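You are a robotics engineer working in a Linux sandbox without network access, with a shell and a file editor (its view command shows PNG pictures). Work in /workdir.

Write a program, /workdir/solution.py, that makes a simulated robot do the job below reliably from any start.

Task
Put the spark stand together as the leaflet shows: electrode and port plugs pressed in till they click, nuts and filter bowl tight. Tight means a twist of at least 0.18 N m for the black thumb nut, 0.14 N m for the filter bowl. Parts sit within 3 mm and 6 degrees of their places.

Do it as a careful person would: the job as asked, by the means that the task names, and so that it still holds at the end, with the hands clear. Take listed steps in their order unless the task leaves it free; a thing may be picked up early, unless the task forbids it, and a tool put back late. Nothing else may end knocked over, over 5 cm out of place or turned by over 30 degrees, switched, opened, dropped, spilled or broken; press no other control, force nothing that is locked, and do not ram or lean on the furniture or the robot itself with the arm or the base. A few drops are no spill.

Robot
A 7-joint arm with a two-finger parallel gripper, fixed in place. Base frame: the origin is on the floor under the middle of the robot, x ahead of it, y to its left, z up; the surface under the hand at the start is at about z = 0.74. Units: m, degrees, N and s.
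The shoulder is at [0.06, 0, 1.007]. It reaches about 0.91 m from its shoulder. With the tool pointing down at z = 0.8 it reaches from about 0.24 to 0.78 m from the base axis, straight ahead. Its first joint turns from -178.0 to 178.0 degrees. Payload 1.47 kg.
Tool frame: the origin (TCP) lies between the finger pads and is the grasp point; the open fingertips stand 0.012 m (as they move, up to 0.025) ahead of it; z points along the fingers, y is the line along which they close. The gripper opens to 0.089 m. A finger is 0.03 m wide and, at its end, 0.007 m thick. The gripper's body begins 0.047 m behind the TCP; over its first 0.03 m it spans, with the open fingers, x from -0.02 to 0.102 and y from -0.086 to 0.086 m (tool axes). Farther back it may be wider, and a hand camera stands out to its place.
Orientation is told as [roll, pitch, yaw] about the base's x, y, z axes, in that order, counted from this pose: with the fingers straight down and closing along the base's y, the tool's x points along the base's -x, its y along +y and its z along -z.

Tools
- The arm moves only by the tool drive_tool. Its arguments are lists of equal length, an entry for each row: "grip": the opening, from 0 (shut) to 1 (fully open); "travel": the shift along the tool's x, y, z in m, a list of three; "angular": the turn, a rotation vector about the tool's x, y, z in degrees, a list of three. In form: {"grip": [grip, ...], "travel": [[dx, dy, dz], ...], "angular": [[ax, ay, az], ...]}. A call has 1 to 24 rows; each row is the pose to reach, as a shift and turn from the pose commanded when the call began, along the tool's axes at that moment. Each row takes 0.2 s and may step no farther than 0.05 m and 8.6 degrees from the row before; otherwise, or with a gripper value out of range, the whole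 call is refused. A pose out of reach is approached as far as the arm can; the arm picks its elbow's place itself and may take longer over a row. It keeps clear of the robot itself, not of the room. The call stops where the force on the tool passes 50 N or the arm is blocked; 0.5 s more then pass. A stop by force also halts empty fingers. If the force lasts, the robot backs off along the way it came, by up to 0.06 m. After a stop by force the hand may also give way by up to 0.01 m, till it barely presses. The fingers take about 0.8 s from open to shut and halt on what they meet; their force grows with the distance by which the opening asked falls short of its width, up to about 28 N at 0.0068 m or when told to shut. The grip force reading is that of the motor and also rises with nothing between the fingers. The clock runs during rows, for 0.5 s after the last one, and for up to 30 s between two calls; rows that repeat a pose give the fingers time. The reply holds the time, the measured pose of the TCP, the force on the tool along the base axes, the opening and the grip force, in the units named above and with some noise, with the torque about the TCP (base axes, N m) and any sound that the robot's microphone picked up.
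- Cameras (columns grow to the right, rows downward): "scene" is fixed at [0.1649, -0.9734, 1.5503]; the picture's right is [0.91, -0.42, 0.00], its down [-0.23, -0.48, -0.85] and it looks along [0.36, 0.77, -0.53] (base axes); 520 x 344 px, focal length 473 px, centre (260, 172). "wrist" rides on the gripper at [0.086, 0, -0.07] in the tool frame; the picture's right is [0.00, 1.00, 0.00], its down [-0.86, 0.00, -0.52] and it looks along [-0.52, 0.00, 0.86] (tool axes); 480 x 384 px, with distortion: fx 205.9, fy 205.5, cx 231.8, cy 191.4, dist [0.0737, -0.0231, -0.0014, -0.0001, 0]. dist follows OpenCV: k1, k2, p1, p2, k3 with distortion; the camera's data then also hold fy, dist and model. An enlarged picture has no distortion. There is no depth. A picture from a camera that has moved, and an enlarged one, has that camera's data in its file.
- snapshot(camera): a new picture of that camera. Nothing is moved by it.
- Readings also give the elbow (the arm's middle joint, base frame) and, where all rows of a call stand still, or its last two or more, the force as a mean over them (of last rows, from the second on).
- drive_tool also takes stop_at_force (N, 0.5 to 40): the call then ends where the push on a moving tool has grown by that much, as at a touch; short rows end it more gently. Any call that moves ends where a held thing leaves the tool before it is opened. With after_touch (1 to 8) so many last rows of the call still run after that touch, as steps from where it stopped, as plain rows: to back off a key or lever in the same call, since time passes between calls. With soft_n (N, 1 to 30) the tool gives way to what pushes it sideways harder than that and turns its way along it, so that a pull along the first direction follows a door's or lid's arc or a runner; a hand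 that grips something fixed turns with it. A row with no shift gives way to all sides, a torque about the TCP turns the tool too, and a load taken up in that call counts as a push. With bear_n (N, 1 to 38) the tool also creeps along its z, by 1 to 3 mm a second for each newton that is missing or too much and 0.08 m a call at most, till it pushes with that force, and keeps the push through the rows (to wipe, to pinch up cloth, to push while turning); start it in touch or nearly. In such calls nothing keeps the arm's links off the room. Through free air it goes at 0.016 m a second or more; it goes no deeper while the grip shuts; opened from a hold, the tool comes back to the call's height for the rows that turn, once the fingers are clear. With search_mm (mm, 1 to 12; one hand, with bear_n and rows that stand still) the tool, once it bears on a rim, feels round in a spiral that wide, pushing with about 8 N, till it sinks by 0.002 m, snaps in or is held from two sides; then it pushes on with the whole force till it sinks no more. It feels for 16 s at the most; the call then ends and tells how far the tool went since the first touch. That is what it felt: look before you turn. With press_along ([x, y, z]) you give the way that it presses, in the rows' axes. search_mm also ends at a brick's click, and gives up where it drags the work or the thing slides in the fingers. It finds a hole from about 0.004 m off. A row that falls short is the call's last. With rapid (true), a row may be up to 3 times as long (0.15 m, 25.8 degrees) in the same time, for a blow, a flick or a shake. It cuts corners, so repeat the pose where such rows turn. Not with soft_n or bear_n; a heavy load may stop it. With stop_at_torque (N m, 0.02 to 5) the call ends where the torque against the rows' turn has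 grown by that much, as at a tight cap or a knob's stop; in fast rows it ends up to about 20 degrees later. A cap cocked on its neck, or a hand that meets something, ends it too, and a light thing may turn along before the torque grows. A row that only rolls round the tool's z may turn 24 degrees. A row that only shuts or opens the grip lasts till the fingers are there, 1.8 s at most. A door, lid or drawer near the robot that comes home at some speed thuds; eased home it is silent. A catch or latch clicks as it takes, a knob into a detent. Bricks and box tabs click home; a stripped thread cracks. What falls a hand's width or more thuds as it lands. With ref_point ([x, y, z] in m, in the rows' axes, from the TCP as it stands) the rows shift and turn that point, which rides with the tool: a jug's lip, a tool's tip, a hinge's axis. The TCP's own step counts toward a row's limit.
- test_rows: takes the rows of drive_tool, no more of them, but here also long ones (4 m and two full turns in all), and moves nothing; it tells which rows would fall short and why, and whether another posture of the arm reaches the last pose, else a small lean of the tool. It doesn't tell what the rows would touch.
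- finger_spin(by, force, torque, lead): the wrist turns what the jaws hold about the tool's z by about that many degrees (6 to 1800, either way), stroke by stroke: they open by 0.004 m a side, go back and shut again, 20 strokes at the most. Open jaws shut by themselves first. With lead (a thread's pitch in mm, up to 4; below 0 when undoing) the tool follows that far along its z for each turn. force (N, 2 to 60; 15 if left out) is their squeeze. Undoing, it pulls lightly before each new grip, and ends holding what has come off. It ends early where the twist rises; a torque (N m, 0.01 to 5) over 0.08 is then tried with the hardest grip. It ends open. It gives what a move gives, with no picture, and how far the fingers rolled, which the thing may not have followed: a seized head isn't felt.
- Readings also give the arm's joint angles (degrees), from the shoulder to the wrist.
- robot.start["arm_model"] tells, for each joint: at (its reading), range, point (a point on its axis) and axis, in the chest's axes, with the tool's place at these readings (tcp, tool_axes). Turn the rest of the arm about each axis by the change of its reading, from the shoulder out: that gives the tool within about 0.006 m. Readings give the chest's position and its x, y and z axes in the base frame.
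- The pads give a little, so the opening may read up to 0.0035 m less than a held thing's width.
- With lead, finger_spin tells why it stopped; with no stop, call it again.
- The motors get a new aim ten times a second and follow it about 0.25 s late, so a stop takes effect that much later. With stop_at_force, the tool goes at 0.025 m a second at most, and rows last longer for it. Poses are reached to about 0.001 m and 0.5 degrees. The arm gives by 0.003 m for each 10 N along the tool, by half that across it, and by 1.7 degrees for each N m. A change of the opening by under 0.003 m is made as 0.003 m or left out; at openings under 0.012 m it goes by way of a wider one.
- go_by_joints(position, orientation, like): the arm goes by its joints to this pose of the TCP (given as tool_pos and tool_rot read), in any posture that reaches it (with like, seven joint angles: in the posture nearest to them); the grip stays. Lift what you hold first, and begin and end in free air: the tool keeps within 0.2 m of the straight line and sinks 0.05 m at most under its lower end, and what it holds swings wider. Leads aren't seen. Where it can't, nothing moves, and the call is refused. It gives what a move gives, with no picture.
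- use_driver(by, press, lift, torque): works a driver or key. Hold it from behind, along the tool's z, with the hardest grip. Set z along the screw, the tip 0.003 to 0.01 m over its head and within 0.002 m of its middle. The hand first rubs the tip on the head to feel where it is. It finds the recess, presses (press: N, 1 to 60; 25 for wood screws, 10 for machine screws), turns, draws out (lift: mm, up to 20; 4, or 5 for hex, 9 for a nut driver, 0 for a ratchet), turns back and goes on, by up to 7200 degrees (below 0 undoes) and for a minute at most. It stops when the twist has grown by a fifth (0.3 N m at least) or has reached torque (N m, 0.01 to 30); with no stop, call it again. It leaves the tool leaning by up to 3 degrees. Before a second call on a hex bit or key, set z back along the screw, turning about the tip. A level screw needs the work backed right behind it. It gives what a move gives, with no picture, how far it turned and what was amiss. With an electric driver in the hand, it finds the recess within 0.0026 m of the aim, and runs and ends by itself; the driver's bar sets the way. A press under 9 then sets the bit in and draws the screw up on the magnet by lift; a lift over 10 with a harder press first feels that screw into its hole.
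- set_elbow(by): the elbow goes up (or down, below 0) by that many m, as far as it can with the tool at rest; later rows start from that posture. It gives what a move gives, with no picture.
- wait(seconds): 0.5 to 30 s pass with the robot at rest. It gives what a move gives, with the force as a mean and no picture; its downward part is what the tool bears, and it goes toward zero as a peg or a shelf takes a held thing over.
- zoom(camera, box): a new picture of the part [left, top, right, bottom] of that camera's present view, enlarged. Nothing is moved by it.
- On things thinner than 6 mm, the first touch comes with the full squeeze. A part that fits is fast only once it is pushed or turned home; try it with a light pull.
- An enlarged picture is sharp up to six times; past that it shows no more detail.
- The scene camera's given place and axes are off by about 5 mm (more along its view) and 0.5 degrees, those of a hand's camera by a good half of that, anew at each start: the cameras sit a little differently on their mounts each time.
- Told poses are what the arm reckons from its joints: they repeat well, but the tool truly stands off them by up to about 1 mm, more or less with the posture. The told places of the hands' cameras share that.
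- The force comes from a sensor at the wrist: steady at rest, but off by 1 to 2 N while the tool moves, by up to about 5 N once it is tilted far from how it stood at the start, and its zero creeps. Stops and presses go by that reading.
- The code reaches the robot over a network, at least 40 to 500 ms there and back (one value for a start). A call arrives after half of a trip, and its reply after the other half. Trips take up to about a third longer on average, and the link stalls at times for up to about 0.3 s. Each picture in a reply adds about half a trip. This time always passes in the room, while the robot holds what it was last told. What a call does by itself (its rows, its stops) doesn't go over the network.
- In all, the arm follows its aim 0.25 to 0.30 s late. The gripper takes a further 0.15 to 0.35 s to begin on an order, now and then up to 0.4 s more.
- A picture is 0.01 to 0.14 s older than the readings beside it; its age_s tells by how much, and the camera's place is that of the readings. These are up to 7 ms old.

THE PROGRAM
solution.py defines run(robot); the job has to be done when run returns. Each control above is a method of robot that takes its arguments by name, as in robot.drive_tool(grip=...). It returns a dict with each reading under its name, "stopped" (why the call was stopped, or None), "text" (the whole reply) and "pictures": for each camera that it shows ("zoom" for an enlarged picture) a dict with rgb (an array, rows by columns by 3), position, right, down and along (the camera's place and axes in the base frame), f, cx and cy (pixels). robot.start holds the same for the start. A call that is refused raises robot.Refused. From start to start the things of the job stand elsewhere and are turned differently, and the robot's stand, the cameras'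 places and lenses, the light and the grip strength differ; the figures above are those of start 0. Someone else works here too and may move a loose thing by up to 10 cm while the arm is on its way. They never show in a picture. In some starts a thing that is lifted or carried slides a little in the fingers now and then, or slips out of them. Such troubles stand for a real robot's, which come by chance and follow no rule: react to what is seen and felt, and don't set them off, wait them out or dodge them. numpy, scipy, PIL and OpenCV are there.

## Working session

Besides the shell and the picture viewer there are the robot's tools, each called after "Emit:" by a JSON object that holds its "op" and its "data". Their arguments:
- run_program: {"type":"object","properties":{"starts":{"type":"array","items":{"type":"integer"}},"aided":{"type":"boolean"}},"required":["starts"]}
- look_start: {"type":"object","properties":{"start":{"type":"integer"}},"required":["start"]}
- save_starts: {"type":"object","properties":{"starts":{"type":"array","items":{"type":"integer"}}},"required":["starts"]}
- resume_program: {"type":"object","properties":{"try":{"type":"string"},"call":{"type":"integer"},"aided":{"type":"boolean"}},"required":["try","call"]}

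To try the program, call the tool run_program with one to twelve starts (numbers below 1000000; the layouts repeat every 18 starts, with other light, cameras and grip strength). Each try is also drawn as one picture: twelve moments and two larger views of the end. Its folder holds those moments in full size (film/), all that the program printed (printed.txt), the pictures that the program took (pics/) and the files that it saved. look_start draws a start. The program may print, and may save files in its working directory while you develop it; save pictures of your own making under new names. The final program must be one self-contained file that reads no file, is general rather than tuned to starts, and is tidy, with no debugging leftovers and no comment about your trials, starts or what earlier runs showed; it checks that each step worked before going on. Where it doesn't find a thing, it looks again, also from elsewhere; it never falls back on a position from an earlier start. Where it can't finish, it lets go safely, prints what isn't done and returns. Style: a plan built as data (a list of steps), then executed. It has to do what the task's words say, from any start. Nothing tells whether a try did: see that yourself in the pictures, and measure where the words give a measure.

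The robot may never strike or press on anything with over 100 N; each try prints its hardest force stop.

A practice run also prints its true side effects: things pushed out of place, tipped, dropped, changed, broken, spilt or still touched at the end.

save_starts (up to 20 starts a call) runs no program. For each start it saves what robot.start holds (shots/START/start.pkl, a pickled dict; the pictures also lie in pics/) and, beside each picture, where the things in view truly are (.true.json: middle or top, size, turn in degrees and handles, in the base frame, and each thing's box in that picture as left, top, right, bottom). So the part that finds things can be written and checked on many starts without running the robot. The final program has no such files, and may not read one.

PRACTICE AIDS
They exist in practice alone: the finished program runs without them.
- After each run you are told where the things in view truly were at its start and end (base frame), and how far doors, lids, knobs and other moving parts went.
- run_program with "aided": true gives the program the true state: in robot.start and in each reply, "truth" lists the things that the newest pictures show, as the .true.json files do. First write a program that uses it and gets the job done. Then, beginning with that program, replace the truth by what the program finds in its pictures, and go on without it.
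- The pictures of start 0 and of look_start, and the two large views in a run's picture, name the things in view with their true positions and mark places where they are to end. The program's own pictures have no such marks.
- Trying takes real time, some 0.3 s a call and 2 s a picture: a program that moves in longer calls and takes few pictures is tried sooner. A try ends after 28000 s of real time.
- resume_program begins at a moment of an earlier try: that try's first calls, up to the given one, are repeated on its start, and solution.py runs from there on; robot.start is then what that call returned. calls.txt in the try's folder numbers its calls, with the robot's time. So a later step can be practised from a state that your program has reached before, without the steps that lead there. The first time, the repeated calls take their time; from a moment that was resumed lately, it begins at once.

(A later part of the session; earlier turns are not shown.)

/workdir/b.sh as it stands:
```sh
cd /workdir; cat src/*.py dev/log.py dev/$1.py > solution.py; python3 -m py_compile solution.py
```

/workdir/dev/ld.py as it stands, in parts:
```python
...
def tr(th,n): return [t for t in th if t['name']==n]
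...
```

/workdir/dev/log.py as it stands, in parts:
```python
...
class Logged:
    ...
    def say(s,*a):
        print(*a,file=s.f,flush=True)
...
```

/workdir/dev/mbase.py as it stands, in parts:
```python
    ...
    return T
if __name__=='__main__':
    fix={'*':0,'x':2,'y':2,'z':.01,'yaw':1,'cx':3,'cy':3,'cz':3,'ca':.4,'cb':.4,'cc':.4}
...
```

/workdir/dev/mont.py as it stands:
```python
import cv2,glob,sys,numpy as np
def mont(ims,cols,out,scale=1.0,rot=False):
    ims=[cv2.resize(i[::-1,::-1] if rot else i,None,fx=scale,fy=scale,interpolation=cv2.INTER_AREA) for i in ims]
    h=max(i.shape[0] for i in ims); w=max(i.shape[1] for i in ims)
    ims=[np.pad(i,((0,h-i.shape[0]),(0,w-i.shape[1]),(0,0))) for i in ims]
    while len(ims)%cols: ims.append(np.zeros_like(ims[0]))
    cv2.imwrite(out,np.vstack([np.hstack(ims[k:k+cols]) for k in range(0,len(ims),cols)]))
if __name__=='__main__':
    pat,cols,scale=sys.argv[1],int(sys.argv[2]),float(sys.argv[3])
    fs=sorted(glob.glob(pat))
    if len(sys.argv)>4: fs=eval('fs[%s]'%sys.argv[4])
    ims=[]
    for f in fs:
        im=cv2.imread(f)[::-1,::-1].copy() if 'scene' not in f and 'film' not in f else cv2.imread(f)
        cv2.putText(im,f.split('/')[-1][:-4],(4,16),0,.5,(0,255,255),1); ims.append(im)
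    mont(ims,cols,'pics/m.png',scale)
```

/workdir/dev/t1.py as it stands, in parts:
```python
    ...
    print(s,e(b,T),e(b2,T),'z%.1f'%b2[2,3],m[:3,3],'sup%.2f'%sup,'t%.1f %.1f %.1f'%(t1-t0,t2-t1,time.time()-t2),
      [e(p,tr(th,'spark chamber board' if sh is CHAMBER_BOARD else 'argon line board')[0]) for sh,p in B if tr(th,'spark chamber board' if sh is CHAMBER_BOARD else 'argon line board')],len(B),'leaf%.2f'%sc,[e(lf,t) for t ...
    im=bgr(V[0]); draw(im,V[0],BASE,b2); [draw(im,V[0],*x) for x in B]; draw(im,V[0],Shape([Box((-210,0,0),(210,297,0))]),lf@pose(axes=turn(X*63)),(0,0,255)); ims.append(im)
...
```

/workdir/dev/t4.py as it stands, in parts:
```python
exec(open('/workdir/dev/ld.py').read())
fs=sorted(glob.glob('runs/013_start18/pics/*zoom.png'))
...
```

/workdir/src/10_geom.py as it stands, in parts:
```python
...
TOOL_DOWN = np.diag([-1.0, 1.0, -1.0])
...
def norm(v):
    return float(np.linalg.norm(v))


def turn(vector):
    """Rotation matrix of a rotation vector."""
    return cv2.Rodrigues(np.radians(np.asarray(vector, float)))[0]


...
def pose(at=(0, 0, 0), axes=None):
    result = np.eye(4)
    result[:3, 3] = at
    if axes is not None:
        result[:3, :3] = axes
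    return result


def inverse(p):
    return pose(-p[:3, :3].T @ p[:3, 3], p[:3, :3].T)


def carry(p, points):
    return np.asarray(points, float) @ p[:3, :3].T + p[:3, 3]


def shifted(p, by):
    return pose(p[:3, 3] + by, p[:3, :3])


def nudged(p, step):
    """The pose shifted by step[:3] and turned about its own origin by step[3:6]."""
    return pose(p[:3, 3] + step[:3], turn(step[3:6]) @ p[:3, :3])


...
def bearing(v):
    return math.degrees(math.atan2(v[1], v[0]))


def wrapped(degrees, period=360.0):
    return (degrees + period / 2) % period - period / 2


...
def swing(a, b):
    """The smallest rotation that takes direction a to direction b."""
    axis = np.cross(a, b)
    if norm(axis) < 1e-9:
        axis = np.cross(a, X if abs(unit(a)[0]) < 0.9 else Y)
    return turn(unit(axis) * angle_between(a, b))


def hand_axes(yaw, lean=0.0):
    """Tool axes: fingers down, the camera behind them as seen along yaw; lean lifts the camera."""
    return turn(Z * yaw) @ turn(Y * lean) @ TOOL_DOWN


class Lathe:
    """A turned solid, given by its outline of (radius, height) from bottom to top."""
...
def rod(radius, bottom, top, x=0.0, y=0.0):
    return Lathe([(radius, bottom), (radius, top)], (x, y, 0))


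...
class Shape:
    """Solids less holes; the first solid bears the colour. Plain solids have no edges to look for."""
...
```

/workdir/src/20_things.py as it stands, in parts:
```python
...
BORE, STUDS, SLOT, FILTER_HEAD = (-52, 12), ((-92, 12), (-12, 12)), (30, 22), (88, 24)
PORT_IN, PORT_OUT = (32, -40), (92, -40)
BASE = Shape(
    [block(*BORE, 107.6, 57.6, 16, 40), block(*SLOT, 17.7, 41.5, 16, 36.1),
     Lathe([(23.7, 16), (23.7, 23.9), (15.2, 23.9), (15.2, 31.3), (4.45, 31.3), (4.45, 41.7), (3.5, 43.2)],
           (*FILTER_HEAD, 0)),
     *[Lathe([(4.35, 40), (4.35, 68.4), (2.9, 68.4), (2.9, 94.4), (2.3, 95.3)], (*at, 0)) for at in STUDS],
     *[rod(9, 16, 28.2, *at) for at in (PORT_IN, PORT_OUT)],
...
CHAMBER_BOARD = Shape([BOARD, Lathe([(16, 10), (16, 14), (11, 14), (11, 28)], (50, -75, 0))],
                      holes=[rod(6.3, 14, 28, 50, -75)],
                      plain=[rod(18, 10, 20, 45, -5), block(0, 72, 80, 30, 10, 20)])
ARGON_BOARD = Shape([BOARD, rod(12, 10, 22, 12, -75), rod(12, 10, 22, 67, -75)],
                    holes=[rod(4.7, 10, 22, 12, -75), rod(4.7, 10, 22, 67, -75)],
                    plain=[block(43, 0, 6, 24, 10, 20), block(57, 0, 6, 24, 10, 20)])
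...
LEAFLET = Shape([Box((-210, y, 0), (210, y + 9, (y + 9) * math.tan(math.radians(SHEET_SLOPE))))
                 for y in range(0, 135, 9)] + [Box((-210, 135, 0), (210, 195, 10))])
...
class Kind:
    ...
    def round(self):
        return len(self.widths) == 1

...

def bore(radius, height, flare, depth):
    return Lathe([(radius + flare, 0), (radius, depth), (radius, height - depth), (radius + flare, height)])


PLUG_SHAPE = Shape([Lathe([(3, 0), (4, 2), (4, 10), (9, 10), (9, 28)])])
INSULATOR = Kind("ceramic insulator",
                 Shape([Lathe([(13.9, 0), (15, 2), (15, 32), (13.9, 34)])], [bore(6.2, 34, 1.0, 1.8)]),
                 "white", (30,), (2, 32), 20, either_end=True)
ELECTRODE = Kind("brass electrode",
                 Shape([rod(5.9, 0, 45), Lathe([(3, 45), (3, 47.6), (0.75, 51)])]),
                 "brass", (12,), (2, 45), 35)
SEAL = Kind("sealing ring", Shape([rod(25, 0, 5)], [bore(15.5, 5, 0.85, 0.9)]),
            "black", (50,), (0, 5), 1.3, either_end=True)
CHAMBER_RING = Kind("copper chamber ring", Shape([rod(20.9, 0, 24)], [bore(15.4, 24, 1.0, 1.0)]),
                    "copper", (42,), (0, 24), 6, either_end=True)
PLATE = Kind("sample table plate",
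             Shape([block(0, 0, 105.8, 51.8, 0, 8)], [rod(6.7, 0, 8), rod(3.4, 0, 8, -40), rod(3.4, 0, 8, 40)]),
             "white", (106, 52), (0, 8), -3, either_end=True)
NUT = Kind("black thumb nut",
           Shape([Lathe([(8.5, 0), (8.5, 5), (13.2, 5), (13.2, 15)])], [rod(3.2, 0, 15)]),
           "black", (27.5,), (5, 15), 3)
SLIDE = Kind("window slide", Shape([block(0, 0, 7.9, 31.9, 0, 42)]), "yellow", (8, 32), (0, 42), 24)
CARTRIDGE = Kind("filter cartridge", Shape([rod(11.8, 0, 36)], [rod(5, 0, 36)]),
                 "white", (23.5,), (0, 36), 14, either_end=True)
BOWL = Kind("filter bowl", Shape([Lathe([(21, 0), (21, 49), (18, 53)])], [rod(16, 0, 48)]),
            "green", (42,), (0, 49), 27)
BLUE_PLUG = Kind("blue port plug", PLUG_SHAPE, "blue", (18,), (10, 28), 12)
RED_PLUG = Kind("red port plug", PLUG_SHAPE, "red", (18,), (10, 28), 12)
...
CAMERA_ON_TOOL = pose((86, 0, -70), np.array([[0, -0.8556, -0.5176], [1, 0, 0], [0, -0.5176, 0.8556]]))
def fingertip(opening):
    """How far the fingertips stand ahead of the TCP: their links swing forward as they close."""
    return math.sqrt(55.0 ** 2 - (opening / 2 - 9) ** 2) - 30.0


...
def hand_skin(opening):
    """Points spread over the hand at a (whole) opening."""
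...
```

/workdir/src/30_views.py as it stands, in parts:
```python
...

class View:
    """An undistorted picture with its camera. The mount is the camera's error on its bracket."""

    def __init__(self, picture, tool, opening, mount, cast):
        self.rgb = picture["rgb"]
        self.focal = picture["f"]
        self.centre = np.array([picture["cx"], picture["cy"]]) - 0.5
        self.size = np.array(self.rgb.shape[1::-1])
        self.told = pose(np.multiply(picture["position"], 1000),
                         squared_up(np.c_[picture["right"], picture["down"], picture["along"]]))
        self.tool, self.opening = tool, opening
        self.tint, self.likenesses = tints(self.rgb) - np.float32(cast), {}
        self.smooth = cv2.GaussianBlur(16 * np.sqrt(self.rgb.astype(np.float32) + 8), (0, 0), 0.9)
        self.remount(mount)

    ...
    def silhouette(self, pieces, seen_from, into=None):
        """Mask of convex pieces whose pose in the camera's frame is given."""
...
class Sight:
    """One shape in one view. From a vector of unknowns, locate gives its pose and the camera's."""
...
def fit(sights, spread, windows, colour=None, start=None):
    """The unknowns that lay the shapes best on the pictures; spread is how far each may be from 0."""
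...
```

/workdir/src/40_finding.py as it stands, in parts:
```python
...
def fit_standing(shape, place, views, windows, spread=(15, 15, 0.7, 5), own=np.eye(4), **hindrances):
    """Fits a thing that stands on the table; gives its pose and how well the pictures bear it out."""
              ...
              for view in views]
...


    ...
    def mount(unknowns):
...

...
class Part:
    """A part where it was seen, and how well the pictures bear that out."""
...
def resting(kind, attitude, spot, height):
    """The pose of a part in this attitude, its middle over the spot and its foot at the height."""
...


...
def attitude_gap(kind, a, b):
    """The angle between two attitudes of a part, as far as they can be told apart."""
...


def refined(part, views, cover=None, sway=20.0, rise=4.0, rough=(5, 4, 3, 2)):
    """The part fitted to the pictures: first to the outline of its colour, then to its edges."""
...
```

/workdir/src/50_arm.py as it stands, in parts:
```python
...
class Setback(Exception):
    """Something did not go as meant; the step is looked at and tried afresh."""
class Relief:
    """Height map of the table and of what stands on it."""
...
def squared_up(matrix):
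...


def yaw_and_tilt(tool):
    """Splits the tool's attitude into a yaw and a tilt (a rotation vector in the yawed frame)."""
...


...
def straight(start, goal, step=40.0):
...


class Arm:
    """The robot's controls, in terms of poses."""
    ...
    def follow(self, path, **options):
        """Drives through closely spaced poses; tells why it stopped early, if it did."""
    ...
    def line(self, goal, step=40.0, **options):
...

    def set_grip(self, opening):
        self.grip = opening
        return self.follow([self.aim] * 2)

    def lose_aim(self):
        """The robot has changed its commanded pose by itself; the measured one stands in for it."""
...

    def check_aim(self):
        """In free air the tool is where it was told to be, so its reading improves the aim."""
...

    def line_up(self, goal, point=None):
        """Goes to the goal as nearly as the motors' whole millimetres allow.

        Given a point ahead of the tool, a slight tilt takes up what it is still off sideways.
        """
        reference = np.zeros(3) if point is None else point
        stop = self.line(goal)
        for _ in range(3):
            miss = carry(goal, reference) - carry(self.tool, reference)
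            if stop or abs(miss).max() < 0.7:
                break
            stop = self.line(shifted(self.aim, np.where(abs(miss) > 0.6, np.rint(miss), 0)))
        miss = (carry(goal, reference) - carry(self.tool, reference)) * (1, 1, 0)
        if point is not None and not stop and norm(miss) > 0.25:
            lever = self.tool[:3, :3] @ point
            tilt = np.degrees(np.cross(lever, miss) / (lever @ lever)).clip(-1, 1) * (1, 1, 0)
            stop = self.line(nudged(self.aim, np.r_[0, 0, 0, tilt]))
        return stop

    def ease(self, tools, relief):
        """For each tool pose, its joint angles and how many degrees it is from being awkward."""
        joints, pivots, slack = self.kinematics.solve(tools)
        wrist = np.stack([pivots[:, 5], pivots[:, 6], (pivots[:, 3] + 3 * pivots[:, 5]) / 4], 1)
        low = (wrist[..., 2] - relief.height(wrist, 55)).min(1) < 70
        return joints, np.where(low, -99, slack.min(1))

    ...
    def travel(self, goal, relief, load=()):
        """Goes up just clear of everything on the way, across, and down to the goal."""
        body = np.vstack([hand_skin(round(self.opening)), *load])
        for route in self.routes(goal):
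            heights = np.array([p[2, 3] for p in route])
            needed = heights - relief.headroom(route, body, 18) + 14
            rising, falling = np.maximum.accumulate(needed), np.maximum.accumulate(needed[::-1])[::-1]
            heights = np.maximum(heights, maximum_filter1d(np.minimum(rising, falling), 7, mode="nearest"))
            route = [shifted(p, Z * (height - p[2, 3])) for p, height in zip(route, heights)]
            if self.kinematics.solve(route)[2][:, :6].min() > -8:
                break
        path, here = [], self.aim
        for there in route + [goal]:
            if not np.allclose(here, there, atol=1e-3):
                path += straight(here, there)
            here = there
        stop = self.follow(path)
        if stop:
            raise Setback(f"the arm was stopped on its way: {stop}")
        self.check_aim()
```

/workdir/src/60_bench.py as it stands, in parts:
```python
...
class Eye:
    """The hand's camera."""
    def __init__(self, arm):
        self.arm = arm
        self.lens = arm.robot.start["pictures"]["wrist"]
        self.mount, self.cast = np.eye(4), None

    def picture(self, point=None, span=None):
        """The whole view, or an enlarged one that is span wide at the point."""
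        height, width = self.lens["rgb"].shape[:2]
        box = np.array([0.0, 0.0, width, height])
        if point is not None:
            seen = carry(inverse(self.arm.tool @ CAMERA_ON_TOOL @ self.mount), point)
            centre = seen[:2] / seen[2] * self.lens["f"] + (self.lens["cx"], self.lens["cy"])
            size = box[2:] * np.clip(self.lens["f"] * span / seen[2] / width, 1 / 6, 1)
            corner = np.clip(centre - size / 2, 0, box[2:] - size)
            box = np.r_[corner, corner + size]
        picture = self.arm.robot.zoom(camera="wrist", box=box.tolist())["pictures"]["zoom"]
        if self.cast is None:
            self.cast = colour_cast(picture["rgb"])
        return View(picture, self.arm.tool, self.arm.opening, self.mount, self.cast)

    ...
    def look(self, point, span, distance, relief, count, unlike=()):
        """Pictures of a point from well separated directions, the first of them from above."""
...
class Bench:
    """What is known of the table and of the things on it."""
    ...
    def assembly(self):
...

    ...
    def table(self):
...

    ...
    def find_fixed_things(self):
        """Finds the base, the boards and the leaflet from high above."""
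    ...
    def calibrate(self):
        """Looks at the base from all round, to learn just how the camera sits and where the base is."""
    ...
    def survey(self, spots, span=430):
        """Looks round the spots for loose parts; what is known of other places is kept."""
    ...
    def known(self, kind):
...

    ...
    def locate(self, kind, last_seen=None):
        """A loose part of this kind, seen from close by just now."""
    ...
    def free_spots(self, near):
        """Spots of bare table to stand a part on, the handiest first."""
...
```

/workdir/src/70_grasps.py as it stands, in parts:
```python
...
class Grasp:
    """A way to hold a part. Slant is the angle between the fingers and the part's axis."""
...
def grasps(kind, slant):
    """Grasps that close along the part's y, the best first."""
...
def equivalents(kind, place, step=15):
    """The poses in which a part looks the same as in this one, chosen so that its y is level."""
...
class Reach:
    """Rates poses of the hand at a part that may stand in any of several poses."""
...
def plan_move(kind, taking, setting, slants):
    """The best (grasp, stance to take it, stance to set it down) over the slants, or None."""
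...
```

View /workdir/pics/m.png

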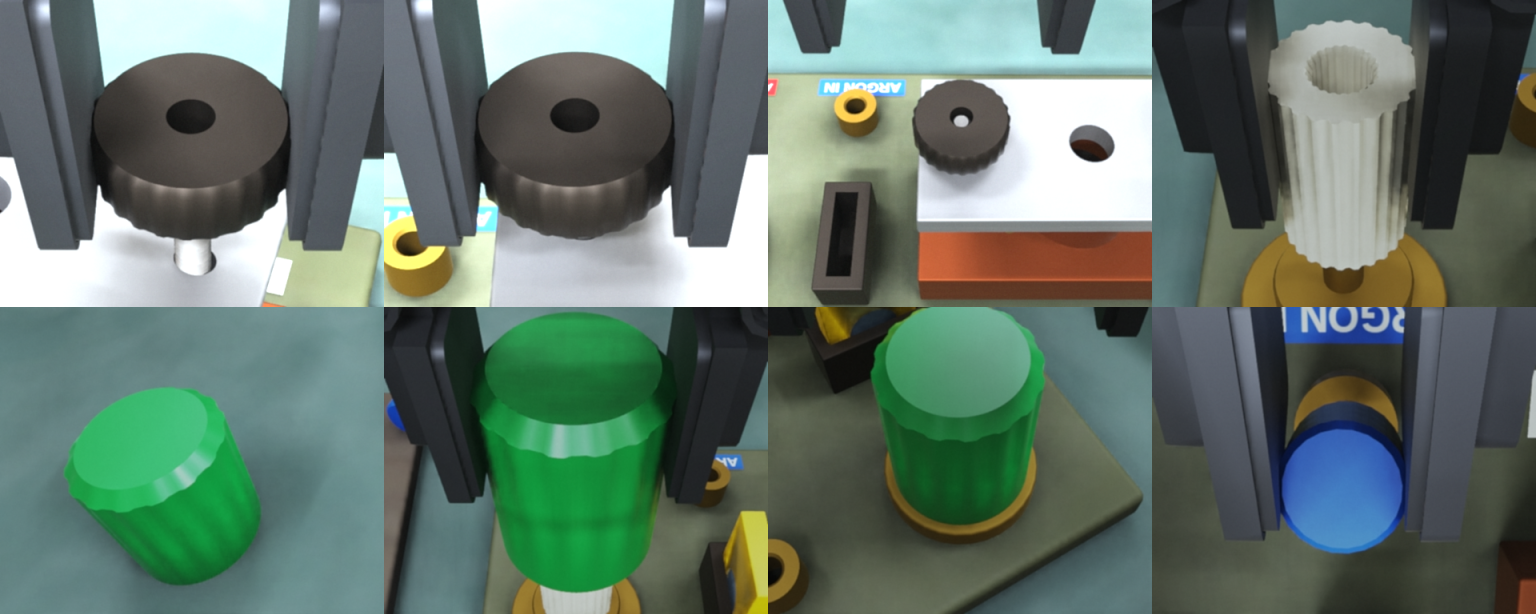

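```bash
cd /workdir; python3 - <<'E'
p='/workdir/src/20_things.py'; s=open(p).read()
s=s.replace("[(3, 0), (4, 2), (4, 10), (9, 10), (9, 28)]","[(3, 0), (4, 1), (4, 10), (9, 10), (9, 27), (8, 28)]")
s=s.replace("Shape([Lathe([(8.5, 0), (8.5, 5), (13.2, 5), (13.2, 15)])], [rod(3.2, 0, 15)])","Shape([Lathe([(8.5, 0), (8.5, 5), (13.6, 5.5), (13.6, 14.2), (13, 15)])], [rod(3.3, 0, 15)])")
s=s.replace("Shape([rod(11.8, 0, 36)], [rod(5, 0, 36)])","Shape([rod(11.9, 0, 36)], [rod(4.7, 0, 36)])")
s=s.replace("Shape([Lathe([(21, 0), (21, 49), (18, 53)])], [rod(16, 0, 48)])","Shape([Lathe([(21, 0), (21, 49), (17, 53)])], [rod(17, 0, 48)])")
s=s.replace("(15, 2), (15, 32)","(15, 1.6), (15, 32.4)")
s=s.replace('''def bore(radius''','''def bore(radius''')
open(p,'w').write(s)

p='/workdir/src/50_arm.py'; s=open(p).read()
s=s.replace('''    def set_grip(self''','''    def glide(self, goal):
        """Goes straight to the goal and stays till the arm has come to rest."""
        return self.follow(straight(self.aim, goal) + [goal] * 2)

    def bear(self, force, rows=8, **options):
        """Pushes straight down with a force."""
        down = self.aim[:3, :3].T @ -Z
        return self.follow([self.aim] * rows, bear_n=force, press_along=down.tolist(), **options)

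    def set_grip(self''')
a=s.index("        reference = np.zeros(3)"); b=s.index("    def ease(")
s=s[:a]+s[a:b].replace("self.line(","self.glide(")+s[b:]
s=s.replace("        stop = self.follow(path)\n","        stop = self.follow(path + [goal] * 2)\n")
open(p,'w').write(s)

p='/workdir/src/60_bench.py'; s=open(p).read()
s=s.replace('''        self.mount, self.cast = np.eye(4), None
''','''        self.bracket = inverse(arm.tool) @ told_pose(self.lens)
        self.mount, self.cast = np.eye(4), None
''')
s=s.replace("inverse(self.arm.tool @ CAMERA_ON_TOOL @ self.mount)","inverse(self.arm.tool @ self.bracket @ self.mount)")
s=s.replace("        return View(picture, self.arm.tool, self.arm.opening, self.mount, self.cast)","        return View(picture, told_pose(picture) @ inverse(self.bracket), self.arm.opening, self.mount, self.cast)")
open(p,'w').write(s)

p='/workdir/src/30_views.py'; s=open(p).read()
s=s.replace('''        self.told = pose(np.multiply(picture["position"], 1000),
                         squared_up(np.c_[picture["right"], picture["down"], picture["along"]]))
''','''        self.told = told_pose(picture)
''').replace('''class View:''','''def told_pose(picture):
    return pose(np.multiply(picture["position"], 1000),
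                squared_up(np.c_[picture["right"], picture["down"], picture["along"]]))


class View:''')
open(p,'w').write(s)
E
cat > src/80_work.py <<'E'

# ---------------------------------------------------------------------------
# Handling the parts.
# ---------------------------------------------------------------------------

TURNING = (0, 20, -20, 35, -35, 45, -45, 52, -52, 58, -58)
LAYING = (90, -90, 70, -70, 110, -110, 125, -125, 135, -135, 145, -145, 55, -55, 35, -35)


class Hand:
    """Takes parts, carries them and sets them down."""

    def __init__(self, bench):
        self.bench, self.arm, self.eye = bench, bench.arm, bench.eye
        self.kind = self.held = self.width = None

    def load(self):
        return [carry(self.held, self.kind.shape.points)] if self.kind else []

    def rise(self, height):
        """Goes straight up by at least this much."""
        level = self.arm.tool[2, 3] + height
        for _ in range(2):
            if self.arm.tool[2, 3] < level - 4:
                self.arm.glide(shifted(self.arm.aim, (level - self.arm.tool[2, 3]) * Z))
                self.arm.check_aim()

    def hover(self, part, stance):
        """Goes to where the open fingers are just over the part."""
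        self.arm.grip = stance.opening
        top = carry(part.place, part.kind.shape.points)[:, 2].max()
        tips = carry(stance.tool, hand_skin(stance.opening))[:, 2].min()
        self.arm.travel(shifted(stance.tool, Z * (top + 14 - tips)), self.bench.relief())

    def descend(self, goal):
        """Lowers the open fingers round a part, ready to stop at a touch."""
        if self.arm.line(goal, step=4, stop_at_force=6) and self.arm.tool[2, 3] > goal[2, 3] + 2:
            raise Setback("the fingers met something on their way down")
        self.arm.line_up(goal)

    def take(self, part, grasp, stance):
        """Goes over the part, checks that it is still there, grips it and lifts it."""
        arm, kind = self.arm, part.kind
        self.hover(part, stance)
        view = self.eye.picture(part.middle, 2 * kind.shape.reach + 40)
        again = refined(part, [view], self.bench.relief(without=part), sway=0.01, rise=0.05, rough=())
        note("recheck", (again.middle - part.middle).round(2), round(again.merit, 2))
        if again.merit < 0.35 or norm(again.middle - part.middle) > 3:
            raise Setback(f"the {kind.name} is not where it was")
        goal = shifted(stance.tool, (again.middle - part.middle) / 2)
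        self.descend(goal)
        arm.set_grip(0)
        if abs(arm.opening + 0.5 - grasp.width) > 3.5:
            arm.set_grip(stance.opening)
            raise Setback(f"the fingers did not close on the {kind.name}")
        self.held = inverse(arm.tool) @ goal @ grasp.held
        self.held[1, 3] = 0
        self.kind, self.width = kind, arm.opening
        self.bench.loose.remove(part)
        self.rise(22)

    def holding(self):
        return self.kind is not None and self.arm.opening > self.width - 3

    def see_held(self):
        """Measures how the part sits between the fingers."""
        if not self.holding():
            raise Setback(f"the {self.kind.name} slipped out")
        shape = self.kind.shape
        view = self.eye.picture(carry(self.arm.tool @ self.held, shape.middle), 2 * shape.reach + 24)
        keep("held", view, kind=self.kind.name, held=self.held)
        centred, back = self.held @ pose(shape.middle), pose(-shape.middle)
        sight = Sight(shape, view, lambda u: (view.tool @ nudged(centred, u) @ back, view.camera),
                      self.bench.relief())
        near = fit([sight], (0.6, 0.2, 0.3, 0.2, 0.2, 0.2), (1.6, 1.1, 0.8, 0.5))
        spread = (4, 0.2, 6, 0.3, 10, 0.3)
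        far = fit([sight], spread, (1.6, 1.1, 0.8, 0.5), start=fit([sight], spread, (7, 5, 3, 2), self.kind.colour))
        note("held", near[:3].round(1), round(sight.support(near), 2), far[[0, 1, 2, 4]].round(1), round(sight.support(far), 2))
        best = far if sight.support(far) > 1.25 * sight.support(near) + 0.08 else near
        self.held = nudged(centred, best) @ back

    def tool_for(self, place, tool):
        """The tool pose, much like the given one, that brings the held part to a pose."""
        now = tool @ self.held
        axes = swing(now[:3, 2], place[:3, 2] * np.sign(now[:3, 2] @ place[:3, 2])) @ now[:3, :3]
        if not self.kind.round:
            axes = turn(Z * wrapped(bearing(place[:3, 1]) - bearing(axes[:, 1]), 180)) @ axes
        middle = self.kind.shape.middle
        return pose(carry(place, middle) - axes @ middle, axes) @ inverse(self.held)

    def let_go(self, opening):
        """Opens the fingers; gives the part as it should now stand."""
        part = Part(self.kind, self.arm.tool @ self.held, 1.0)
        self.bench.loose.append(part)
        self.kind = None
        self.arm.set_grip(opening)
        return part

    def set_down(self, grasp, stance):
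        """Stands or lays the held part on the table."""
        arm = self.arm
        arm.travel(shifted(stance.tool, 18 * Z), self.bench.relief(), self.load())
        self.see_held()
        goal = self.tool_for(stance.tool @ grasp.held, stance.tool)
        arm.line(shifted(goal, 8 * Z))
        arm.line(shifted(goal, -4 * Z), step=1, stop_at_force=3)
        self.let_go(stance.opening)
        self.rise(25)

    def plan_turning(self, part, taking, relief):
        """A move that stands the part up on the bare table, or else lays it down where that is easier."""
        kind, spots = part.kind, self.bench.free_spots(part.middle)
        for spot in spots if kind.shape is not PLUG_SHAPE else ():
            upright = [pose(spot, turn(Z * yaw)) for yaw in range(0, 360, 15)]
            move = plan_move(kind, taking, Reach(self.arm, upright, relief, (18,)), TURNING)
            if move:
                return move
        for spot in spots if kind.height > 10 else ():
            lying = [resting(kind, turn(Z * (bearing(spot) + yaw)) @ turn(Y * tilt), spot, spot[2])
                     for yaw in (90, -90) for tilt in (90, -90)]
            move = plan_move(kind, taking, Reach(self.arm, lying, relief, (18,)), LAYING)
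            if move:
                return move
        raise Setback(f"the fingers cannot get at the {kind.name}")
E
cat > src/90_plan.py <<'E'

# ---------------------------------------------------------------------------
# The plan, and carrying it out.
# ---------------------------------------------------------------------------

@dataclass(frozen=True)
class Click:
    """Press on the part's shoulder, at this height over its foot, with the fingers this far apart."""

    shoulder: float
    opening: int
    slants: tuple = (0, 35, -35, 45, -45, 55, -55)


@dataclass(frozen=True)
class Screw:
    """Turn the part down its thread, until it takes this torque (N m)."""

    thread: float
    pitch: float
    torque: float


@dataclass(frozen=True)
class Step:
    """One part to fit. Heights are those of the part's foot over the table."""

    kind: Kind
    at: tuple               # its place on the base
    mouth: float            # where it first meets its seat
    home: float             # where it ends
    click: Click = None
    screw: Screw = None

    @property
    def rest(self):
        """Where it comes to rest under its own weight."""
        return self.home + (self.screw.thread if self.screw else 1.0 if self.click else 0.0)


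PLAN = [
    Step(INSULATOR, BORE, mouth=40, home=22),
    Step(ELECTRODE, BORE, mouth=56, home=23, click=Click(shoulder=45, opening=8)),
    Step(SEAL, BORE, mouth=56, home=40),
    Step(CHAMBER_RING, BORE, mouth=56, home=45),
    Step(PLATE, BORE, mouth=95.5, home=69),
    Step(NUT, STUDS[0], mouth=95.5, home=77, screw=Screw(thread=5.5, pitch=1.0, torque=0.26)),
    Step(NUT, STUDS[1], mouth=95.5, home=77, screw=Screw(thread=5.5, pitch=1.0, torque=0.26)),
    Step(SLIDE, SLOT, mouth=36, home=18),
    Step(CARTRIDGE, FILTER_HEAD, mouth=43, home=31),
    Step(BOWL, FILTER_HEAD, mouth=67, home=24, screw=Screw(thread=5.5, pitch=2.0, torque=0.2)),
    Step(BLUE_PLUG, PORT_IN, mouth=28.2, home=18, click=Click(shoulder=28, opening=0)),
    Step(RED_PLUG, PORT_OUT, mouth=28.2, home=18, click=Click(shoulder=28, opening=0)),
]


class Fitter:
    """Does the steps of the plan."""

    def __init__(self, robot, plan):
        self.arm = Arm(robot)
        self.eye = Eye(self.arm)
        self.bench = Bench(self.eye, [step.kind for step in plan])
        self.hand = Hand(self.bench)
        self.last_seen = None

    def look_round(self):
        self.bench.find_fixed_things()
        self.bench.calibrate()
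        self.bench.survey([place[:3, 3] for _, place in self.bench.boards])

    def seat(self, step, height):
        return self.bench.base @ pose((*step.at, height))

    def in_seat(self, step, part):
        """Whether a part stands in its seat, if not yet home."""
        local = inverse(self.bench.base) @ part.place
        return (norm(local[:2, 3] - step.at) < 2.5 and local[2, 3] < step.rest + 2.5
                and attitude_gap(step.kind, local, np.eye(4)) < 8)

    def fetch(self, step):
        """Gets the part into the hand in a grasp that fits it, standing it up first if need be.

        Gives the hand's stance at the seat, or None if the part is there already.
        """
        kind, hand = step.kind, self.hand
        for _ in range(5):
            part = self.bench.locate(kind, self.last_seen)
            note("found", part.middle.round(1), round(part.tilt), round(part.merit, 2))
            if self.in_seat(step, part):
                return None
            relief = self.bench.relief(without=part)
            taking = Reach(self.arm, equivalents(kind, part.place), relief, (18, 11, 7))
            seating = Reach(self.arm, equivalents(kind, self.seat(step, step.rest)), relief, (12, 7))
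            move = plan_move(kind, taking, seating, step.click.slants if step.click else (0,))
            if move:
                note("move", move[0].slant, [round(m.cost) for m in move])
                hand.take(part, *move[:2])
                return move[2]
            move = hand.plan_turning(part, taking, relief)
            note("turn", move[0].slant, [round(m.cost) for m in move])
            hand.take(part, *move[:2])
            hand.set_down(move[0], move[2])
        raise Setback(f"the {kind.name} would not stand up")

    def sight_base(self, step):
        """Fits the base to a picture taken from where the hand is; gives its pose."""
        hand, bench = self.hand, self.bench
        view = self.eye.picture(self.seat(step, step.home)[:3, 3], 210)
        blocked = None
        if hand.kind:
            blocked = cv2.dilate(view.silhouette(hand.kind.shape.pieces, view.from_world @ view.tool @ hand.held),
                                 np.ones((11, 11)))
        base, support = fit_standing(BASE, bench.base, [view], (2.5, 1.6, 1.1, 0.8, 0.6), (2, 2, 0.5, 1),
                                     cover=Relief(bench.assembly(), bench.table), blocked=blocked)
        note("base", (carry(base, (*step.at, 0)) - carry(bench.base, (*step.at, 0))).round(1),
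             round(bearing(base[:3, 0]) - bearing(bench.base[:3, 0]), 2), round(support, 2))
        if support < 0.35:
            raise Setback("the base is not where it was")
        return base

    def insert(self, step, stance):
        """Brings the held part over its seat, lines it up by eye, lowers it and lets go."""
        arm, hand = self.arm, self.hand
        depth = step.mouth - step.rest
        arm.travel(shifted(stance.tool, Z * (depth + 9)), self.bench.relief(), hand.load())
        for attempt in range(4):
            hand.see_held()
            seat = self.sight_base(step) @ pose((*step.at, step.rest))
            goal = hand.tool_for(seat, stance.tool)
            foot = carry(inverse(goal), seat[:3, 3])
            arm.line_up(shifted(goal, Z * (depth + 3)), foot)
            note("miss", (carry(arm.tool, foot) - seat[:3, 3])[:2].round(2))
            if self.lower(goal[2, 3]):
                return hand.let_go(stance.opening)
            hand.rise(goal[2, 3] + depth + 9 - arm.tool[2, 3])
        raise Setback(f"the {step.kind.name} would not go into its place")

    def lower(self, level):
        """Lowers the tool to a level, easing the part in where it catches; tells whether it got there."""
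        arm = self.arm
        arm.line(shifted(arm.aim, Z * (level - 3 - arm.aim[2, 3])), step=1.5, stop_at_force=4)
        note("left", round(arm.tool[2, 3] - level, 1))
        searched = False
        while arm.tool[2, 3] > level + 1.8 and self.hand.holding():
            before = arm.tool[2, 3]
            arm.bear(5, soft_n=1.5)
            note("eased", round(arm.tool[2, 3] - level, 1))
            if arm.tool[2, 3] > before - 1:
                if searched:
                    return False
                arm.bear(8, search_mm=3)
                note("searched", round(arm.tool[2, 3] - level, 1))
                searched = True
        return self.hand.holding()

    def stance_over(self, step, part, held, opening):
        """The handiest pose of the hand on the axis of a part that stands in its seat."""
        relief = self.bench.relief(without=part)
        places = equivalents(step.kind, self.seat(step, step.rest))
        stance = Reach(self.arm, places, relief, (0,)).best(Grasp(held, opening, 0, 0))
        if stance is None:
            raise Setback(f"the fingers cannot get at the {step.kind.name}")
        return stance

    def press_home(self, step, part):
        """Presses on the part with the fingertips, harder and harder, until it clicks."""
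        arm, click = self.arm, step.click
        tips = pose((click.shoulder + fingertip(click.opening)) * Z, TOOL_DOWN)
        stance = self.stance_over(step, part, inverse(tips), click.opening)
        self.hand.hover(part, stance)
        goal = shifted(stance.tool, self.sight_base(step)[:3] @ (*step.at, 0, 1) - self.seat(step, 0)[:3, 3])
        arm.line_up(shifted(goal, 9 * Z))
        arm.heard = ""
        arm.line(shifted(arm.aim, -12 * Z), step=1.5, stop_at_force=4)
        note("touch", round(arm.tool[2, 3] - goal[2, 3], 1))
        if abs(arm.tool[2, 3] - goal[2, 3]) > 3:
            raise Setback(f"the {step.kind.name} does not stand right in its seat")
        for force in (12, 20, 27, 33, 38, 38):
            arm.bear(force, soft_n=3)
            note("press", force, round(arm.tool[2, 3] - goal[2, 3], 1), arm.force, arm.heard)
            if "snap" in arm.heard:
                break
        arm.bear(1, soft_n=2)
        if "snap" not in arm.heard or "pop" in arm.heard:
            raise Setback(f"the {step.kind.name} did not click")

    def screw_home(self, step, part, fingers_round_it):
        """Spins the part down its thread until it is tight."""
        arm, screw, grasp = self.arm, step.screw, grasps(step.kind, 0)[0]
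        if fingers_round_it:
            goal = self.seat(step, step.rest) @ inverse(grasp.held)
            goal = pose(goal[:3, 3], hand_axes(yaw_and_tilt(arm.tool)[0]))
            arm.line_up(goal)
        else:
            stance = self.stance_over(step, part, grasp.held, round(grasp.width + 12))
            self.hand.hover(part, stance)
            goal = shifted(stance.tool, Z * (part.place[2, 3] - self.seat(step, step.rest)[2, 3]))
            self.hand.descend(goal)
        for _ in range(3):
            reply = arm.take(arm.robot.finger_spin(by=1800, force=15, torque=screw.torque, lead=screw.pitch))
            arm.lose_aim()
            arm.grip = arm.opening
            note("spun", round(arm.tool[2, 3] - goal[2, 3], 1), reply["stopped"], reply["fingers rolled"])
            if reply["stopped"]:
                break
        if "torque" not in (reply["stopped"] or ""):
            raise Setback(f"the {step.kind.name} did not come tight")

    def height_in_seat(self, step, part):
        """Looks at the seat; gives the height at which the part stands in it, or None."""
        cover = self.bench.relief(without=part)
        top = self.seat(step, step.home + step.kind.height)[:3, 3]
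        views = self.eye.look(top, 2 * step.kind.shape.reach + 50, 150, self.bench.relief(), 2)
        for view in views:
            keep("seat", view, kind=step.kind.name, base=self.bench.base)
        fits = [fit_standing(step.kind.shape, self.seat(step, height), views, (1.6, 1.1, 0.8, 0.6),
                             (0.5, 0.5, 2, 0.5), cover=cover)
                for height in np.arange(step.home, step.rest + 5, 2.0)]
        place, support = max(fits, key=lambda found: found[1])
        note("seat", (inverse(self.seat(step, step.home)) @ place)[:3, 3].round(1), round(support, 2))
        if support < 0.4:
            return None
        part.place = place
        return place[2, 3] - self.bench.table

    def fit_part(self, step):
        """One step of the plan, from wherever the part is now."""
        stance = self.fetch(step)
        part = self.insert(step, stance) if stance else next(
            part for part in self.bench.known(step.kind) if self.in_seat(step, part))
        if step.screw:
            self.screw_home(step, part, fingers_round_it=stance is not None)
        if step.click:
            self.hand.rise(15)
            self.press_home(step, part)
        self.hand.rise(20)
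        height = self.height_in_seat(step, part)
        if height is None or abs(height - step.home) > 1.8:
            raise Setback(f"the {step.kind.name} does not sit in its place")
        self.bench.loose.remove(part)
        self.bench.wanted.remove(step.kind)
        self.bench.fitted.append(Part(step.kind, pose((*step.at, step.home))))
        self.last_seen = None
E
cat >> dev/log.py <<'E'
KEPT=[]
def keep(tag,view,**k):
    KEPT.append(dict(tag=tag,pic=dict(rgb=view.rgb,f=view.focal,cx=view.centre[0]+.5,cy=view.centre[1]+.5,position=view.told[:3,3]/1000,right=view.told[:3,0],down=view.told[:3,1],along=view.told[:3,2]),tool=view.tool,opening=view.opening,mount=inverse(view.told)@view.camera,n=LOG.n,**k))
def note(*a): LOG.say('#',*a)
E
cat > dev/x1.py <<'E'
def run(robot):
    global LOG
    LOG=robot=Logged(robot)
    f=Fitter(robot,PLAN)
    try:
        f.look_round()
        note('mount',f.eye.mount[:3,3].round(1),f.bench.base[:3,3].round(1),len(f.bench.loose),f.eye.bracket[:3,3].round(1))
        for st in PLAN:
            note('=====',st.kind.name)
            for k in range(3):
                try:
                    f.fit_part(st); break
                except Setback as e:
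                    note('SETBACK',e); print(st.kind.name,e)
                    if f.hand.holding(): raise
                    if f.hand.kind: f.last_seen=f.arm.tool[:3,3]
                    f.hand.kind=None; f.hand.rise(30)
            else: break
            note('truth',[(t['centre'],t['tilt']) for t in robot.now if t['name']==st.kind.name])
    except Exception: print(traceback.format_exc()[-300:]); note(traceback.format_exc())
    pickle.dump((f.eye.cast,KEPT),open('kept.pkl','wb'))
E
cat > dev/br.sh <<'E'
# brief: notes of a run, one line per step
for d in /workdir/runs/$1*/; do echo "--- $d"; grep '^#' $d/log.txt | grep -vE "${2:-zzzz}" | sed -E 's/^# //; s/ +/ /g; s/\[ /[/g; s/ \]/]/g; s/the twist at the wrist rose to the torque asked for/tight/' | tr '\n' ';' | sed 's/=====/\n/g' | cut -c1-${3:-900}; echo; done
E
sh b.sh x1
```

```text
(no output)
```

Emit:
{"op": "run_program", "data": {"starts": [18], "aided": true}}

```text
start 18: the program ran to its end; ended at 1647 s after 578 calls; force stops 0; side effects: none; picture: runs/014_start18/film.png
truly, at the start (base frame, m): spark stand base middle [0.647, 0.01, 0.788], turned -92.0 degrees; ceramic insulator middle [0.54, 0.354, 0.767], turned -96.0 degrees; sealing ring middle [0.632, 0.234, 0.762], turned -91.0 degrees; copper chamber ring middle [0.634, 0.329, 0.762], turned -91.0 degrees; sample table plate middle [0.71, 0.277, 0.764], turned -91.0 degrees; window slide middle [0.64, -0.3, 0.771], turned -90.0 degrees; filter cartridge middle [0.62, -0.167, 0.768], turned -55.0 degrees; brass electrode middle [0.562, 0.23, 0.779], turned -91.0 degrees; black thumb nut middle [0.672, -0.222, 0.757], turned 37.0 degrees; black thumb nut middle [0.712, -0.158, 0.757], turned -8.0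 degrees; filter bowl middle [0.566, -0.21, 0.771], turned 2.0 degrees; blue port plug middle [0.544, -0.156, 0.759], turned 72.0 degrees; red port plug middle [0.752, -0.34, 0.759], turned 21.0 degrees; plug stand middle [0.565, -0.262, 0.756], turned -90.0 degrees; plug stand middle [0.565, -0.317, 0.756], turned -90.0 degrees; argon line board middle [0.64, -0.25, 0.75], turned -90.0 degrees
truly, at the end (base frame, m): spark stand base middle [0.647, 0.01, 0.788], turned -92.0 degrees; sealing ring middle [0.659, 0.061, 0.782], turned -49.0 degrees; copper chamber ring middle [0.659, 0.061, 0.797], turned -48.0 degrees; sample table plate middle [0.659, 0.061, 0.813], turned -93.0 degrees; window slide middle [0.667, -0.021, 0.779], turned -92.0 degrees; black thumb nut middle [0.658, 0.021, 0.824], turned 44.0 degrees; black thumb nut middle [0.661, 0.101, 0.824], turned -81.0 degrees; filter bowl middle [0.666, -0.079, 0.791], turned -37.0 degrees; blue port plug middle [0.604, -0.021, 0.772], turned -179.0 degrees; red port plug middle [0.401, -0.073, 0.749], turned -10.0 degrees; plug stand middle [0.565, -0.262, 0.756], turned -90.0 degrees; plug stand middle [0.565, -0.317, 0.756], turned -90.0 degrees; argon line board middle [0.64, -0.25, 0.75], turned -90.0 degrees; electrode rest middle [0.562, 0.23, 0.759], turned -91.0 degrees; spark chamber board middle [0.638, 0.278, 0.75], turned -91.0 degrees
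red port plug the red port plug would not stand up
red port plug the red port plug would not stand up
red port plug the red port plug would not stand up
```

```bash
cd /workdir; sh dev/br.sh 014 'recheck|move'
```

```text
--- /workdir/runs/014_start18/
mount [-3. -3. 4.6] [645.1 10.1 740.7] 12 [86.4 0.3 -71.];
 ceramic insulator;found [539.8 353.6 768.4] 0 0.75;held [0.1 0.3 0.2] 0.7 [-0.3 0.3 0.6 -0.1] 0.73;base [0.3 -0.1 0.2] 0.01 0.77;miss [0.09 0.54];left 0.5;seat [-0.3 0.1 0.] 0.65;truth [([0.659, 0.062, 0.779], 0)];
 brass electrode;found [562.1 230. 780.8] 0 0.76;held [0.2 0.2 0.1] 0.54 [0.6 0.1 -3.7 2.7] 0.34;base [0.4 -0.2 -0.] 0.01 0.74;miss [-0.33 -0.11];left 0.1;base [0.2 -0.2 -0.2] 0.0 0.75;touch -1.2;press 12 -1.7 [-1.46 -0.53 10.25] ;press 20 -2.5 [-4.45 -0.74 18.31] snap;seat [0.1 0.1 -0.6] 0.7;truth [([0.659, 0.061, 0.788], 0)];
 sealing ring;found [632.2 233.7 763.4] 0 0.84;held [-0.3 0.4 -0.] 0.96 [-0.3 0.4 0. -0.] 0.96;base [0.6 -0.1 0.2] -0.05 0.73;miss [0.15 0.02];left -0.1;seat [0.1 -0.2 -0.1] 0.88;truth [([0.659, 0.061, 0.782], 0)];
 copper chamber ring;found [634.3 328.7 763.4] 0 0.85;held [0.3 0.3 0.2] 0.93 [0.1 0.3 0.4 -0.3] 0.94;base [0.4 -0.2 0.2] -0.01 0.78;miss [-0.43 -0.27];left 0.3;seat [0.6 0.4 0.6] 0.8;truth [([0.659, 0.061, 0.797], 0)];
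 sample table plate;found [710.3 277.1 764.6] 0 0.85;held [-0.4 0.4 -0.1] 0.81 [-3.1 -0. -0.1 1.7] 0.49;base [0.3 -0.2 0.1] -0.15 0.9;miss [0.19 -0.17];left 0.3;seat [0.2 0.5 0.2] 0.8;truth [([0.66, 0.061, 0.813], 0)];
 black thumb nut;found [711.7 -157.5 758.6] 0 0.86;held [0.4 0.1 0.1] 0.75 [0. 0.1 0.5 0.2] 0.77;base [0.4 -0.2 -0.1] 0.02 0.65;miss [0.12 -0.13];left 0.8;spun -3.2 None 1080.0;spun -4.8 None 900.0;spun -5.1 tight 296.0;seat [0.1 0.6 -0.2] 0.8;truth [([0.672, -0.222, 0.757], 0), ([0.661, 0.101, 0.824], 0)];
 black thumb nut;found [671.8 -221.8 758.7] 0 0.74;held [0.3 0.2 0.1] 0.73 [-0.1 0.2 0.5 0.2] 0.75;base [-0.1 -0.3 -0.1] 0.05 0.71;miss [0.12 0.3];left 1.0;spun -2.4 None 1080.0;spun -3.7 None 900.0;spun -3.6 tight 182.0;seat [0.1 0.1 0.3] 0.83;truth [([0.658, 0.021, 0.824], 0), ([0.661, 0.101, 0.824], 0)];
 window slide;found [639.7 -299.5 771.8] 0 0.86;held [0.2 0.1 0.1] 0.83 [1.4 0.1 -1.1 -1.1] 0.9;base [-0.4 -0.1 0.2] 0.07 0.77;miss [0.22 0.2];left 17.8;eased 5.2;eased -0.2;seat [0.5 0.4 0.2] 0.9;truth [([0.667, -0.021, 0.779], 0)];
 filter cartridge;found [619.8 -166.7 769.1] 0 0.75;held [0.4 0. 0.1] 0.5 [0.3 0. 0.5 0.1] 0.53;base [-0.2 -0.3 -0.1] 0.2 0.71;miss [-0.01 -0.];left 0.4;seat [0.3 -0.6 0.3] 0.69;truth [([0.666, -0.079, 0.789], 0)];
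 filter bowl;found [565.6 -209.2 771.6] 89 0.86;turn -45 [10, 10, 5];held [-0.6 0.1 0.1] 0.72 [-3.5 -0. 4.2 0.7] 0.5;found [440.2 -102. 767.5] 0 0.83;held [0.1 0.3 0.2] 0.9 [0. 0.3 0.3 0.] 0.91;base [-0.5 -0. -0.] 0.17 0.78;miss [0.11 0.26];left 0.8;spun -4.5 tight 1038.0;seat [0.1 -0.2 0.3] 0.75;truth [([0.666, -0.079, 0.791], 0)];
 blue port plug;found [543.6 -155.5 759.9] 88 0.87;held [0.5 -0. 0.1] 0.46 [0.7 0.1 0.1 -1.5] 0.96;base [0. -0.2 0.] -0.06 0.82;miss [0.75 0.16];left 7.6;eased 6.2;eased 2.9;eased -0.5;base [-0.2 0.2 -0.1] 0.0 0.77;touch -0.3;press 12 -0.6 [-1.82 -0.48 10.8] ;press 20 -0.7 [-2.32 -0.54 18.98] ;press 27 -1.8 [-2.66 -0.51 25.45] snap;seat [-0.3 -0.2 0.3] 0.91;truth [([0.604, -0.021, 0.772], 0)];
 red port plug;found [751.8 -340.4 760.4] 91 0.89;turn -110 [21, 23, 4];held [0.5 0.2 0.1] 0.74 [0.1 0.2 0.8 0.3] 0.78;found [480.6 -62.1 749.7] 89 0.9;turn -90 [13, 4, 11];held [0.4 0.1 0.1] 0.73 [0.2 0.2 0.5 0.4] 0.76;found [380.4 -83. 750.1] 89 0.91;turn -110 [21, 6, 7];held [0.6 0.2 0.2] 0.72 [0.3 0.2 0.8 0.7] 0.8;found [389.5 37.2 749.8] 89 0.92;turn -110 [21, 6, 6];held [0.3 0.2 0.1] 0.77 [0.1 0.2 0.5 0.5] 0.79;found [390.1 -62.3 750.] 90 0.88;turn -110 [21, 6, 5];held [0.7 0.2 0.2] 0.78 [0.5 0.2 0.6 0.3] 0.81;SETBACK the red port plug would not stand up;found [389.4 67.4 749.7] 90 0.91;turn -110 [21, 5, 6];held [0.1 0.2 0.] 0.79 [-0.1 0.2 0.3 0.4] 0.81;found [390. -42.5 750.1] 90 0.9;turn -110 [21, 6, 4];held [0.6 0.2 0.2] 0.78 [0.4 0.2 0.6 0.5] 0.82;found [389.2 86.9 749.9] 89 0.92;turn -110 [21, 4, 7];held [0.2 0.2 0.1] 0.76 [-0. 0.2 0.4 0.8] 0.81;found [390.6 -22.4 750.1] 90 0.
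```

```bash
cd /workdir; ls runs | tail -3; cat > dev/t6.py <<'E'
exec(open('/workdir/dev/ld.py').read())
import json,types
def note(*a): pass
def truth(s):
    th=[]
    for c in ('scene','wrist'):
        for t in json.load(open(f'/workdir/shots/{s}/pics/000_{c}.true.json'))['things']:
            if not any(t['name']==u['name'] and norm(np.subtract(t['centre'],u['centre']))<.012 for u in th): th.append(t)
    return th
def world(s):
    th=truth(s); st=pickle.load(open(f'/workdir/shots/{s}/start.pkl','rb'))
    arm=Arm(types.SimpleNamespace(start=st))
    P=lambda t:pose(np.r_[np.array(t['centre'][:2])*1000,740],turn(Z*t['yaw']))
    base=P(tr(th,'spark stand base')[0]); things=[(BASE,base)]
    things+=[(LEAFLET,P(t)@pose((0,-92,0))) for t in tr(th,'spark stand leaflet')]
    things+=[(CHAMBER_BOARD,P(t)) for t in tr(th,'spark chamber board')]+[(ARGON_BOARD,P(t)) for t in tr(th,'argon line board')]
    return arm,base,things,th
if __name__=='__main__':
  for s in range(18):
    arm,base,things,th=world(s); out=[]
    for st in PLAN:
        rel=Relief(things,740); R=Reach(arm,equivalents(st.kind,base@pose((*st.at,st.rest))),rel,(12,7))
        res=[]
        for sl in (st.click.slants if st.click else (0,)):
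            c=[R.best(g) for g in grasps(st.kind,sl)]; c=[x.cost for x in c if x]
            res.append('%d'%min(c) if c else '-')
        out.append('/'.join(res)); things.append((st.kind.shape,base@pose((*st.at,st.home))))
    print(s,'%d,%d'%(norm(base[:2,3]),wrapped(bearing(base[:3,0])-bearing(base[:3,3]))),len(things)-12,' '.join(out))
E
python3 dev/t6.py
```

```text
012_start18
013_start18
014_start18
0 647,-92 2 2 2/-/-/-/-/-/- 2 2 3 0 0 3 0 0 0/3/5/7/8/8/9 0/3/5/7/8/8/9
1 558,-150 2 0 0/-/-/-/-/-/- 0 0 1 0 0 1 0 0 0/8/5/12/8/20/9 0/8/4/17/8/26/13
2 579,-85 2 2 1/-/-/-/-/-/- 2 2 3 0 0 3 0 0 0/6/5/12/8/13/8 0/5/5/11/8/12/9
3 653,-94 2 1 1/-/-/-/-/-/- 1 1 3 0 0 3 0 0 0/3/5/7/8/14/9 0/3/5/7/8/13/9
4 603,-94 2 1 1/-/-/-/-/-/- 1 1 3 0 0 3 0 0 0/3/5/10/8/11/9 0/3/5/8/8/9/9
5 518,-169 2 0 0/-/-/-/-/-/- 0 0 0 0 0 0 0 0 0/8/4/15/8/24/9 2/9/3/19/7/28/9
6 553,-23 2 0 0/-/-/-/-/-/- 0 0 1 0 0 0 0 0 0/8/4/12/8/16/9 1/6/5/12/8/13/37
7 590,-4 1 0 0/-/-/-/-/-/- 0 0 0 0 0 0 0 0 0/8/4/12/8/13/9 1/7/5/12/8/13/10
8 558,-166 2 0 0/-/-/-/-/-/- 0 0 0 0 0 0 0 0 0/8/4/12/8/20/9 1/8/4/16/7/25/9
9 657,-101 2 1 1/-/-/-/-/-/- 1 1 2 0 0 3 0 0 0/3/5/7/8/15/9 0/3/5/7/8/8/9
10 528,3 1 0 0/-/-/-/-/-/- 0 0 0 0 0 0 0 0 0/8/4/12/8/15/9 1/7/4/12/8/13/9
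11 537,-178 1 0 0/-/-/-/-/-/- 0 0 0 0 0 0 0 0 0/8/4/13/8/21/8 2/8/3/17/7/28/9
12 570,-146 2 0 0/-/-/-/-/-/- 0 0 1 0 0 1 0 0 0/8/5/12/8/17/9 0/8/4/15/8/24/9
13 632,179 2 0 0/-/-/-/-/-/- 0 0 0 0 0 0 0 0 0/6/4/12/8/13/9 2/8/4/12/7/14/9
14 523,156 2 0 0/-/-/-/-/-/- 0 0 0 0 0 0 0 0 1/8/4/12/7/20/9 0/8/3/16/7/25/8
15 595,-72 2 1 1/-/-/-/-/-/- 1 1 3 0 0 2 0 0 0/3/5/8/8/9/8 0/3/5/7/8/13/15
16 535,-12 2 0 0/-/-/-/-/-/- 0 0 0 0 0 0 0 0 0/8/4/12/8/16/9 2/4/4/7/8/13/9
17 631,0 2 0 0/-/-/-/-/-/- 0 0 0 0 0 0 0 0 0/8/5/12/9/13/9 2/7/6/11/9/19/16
```

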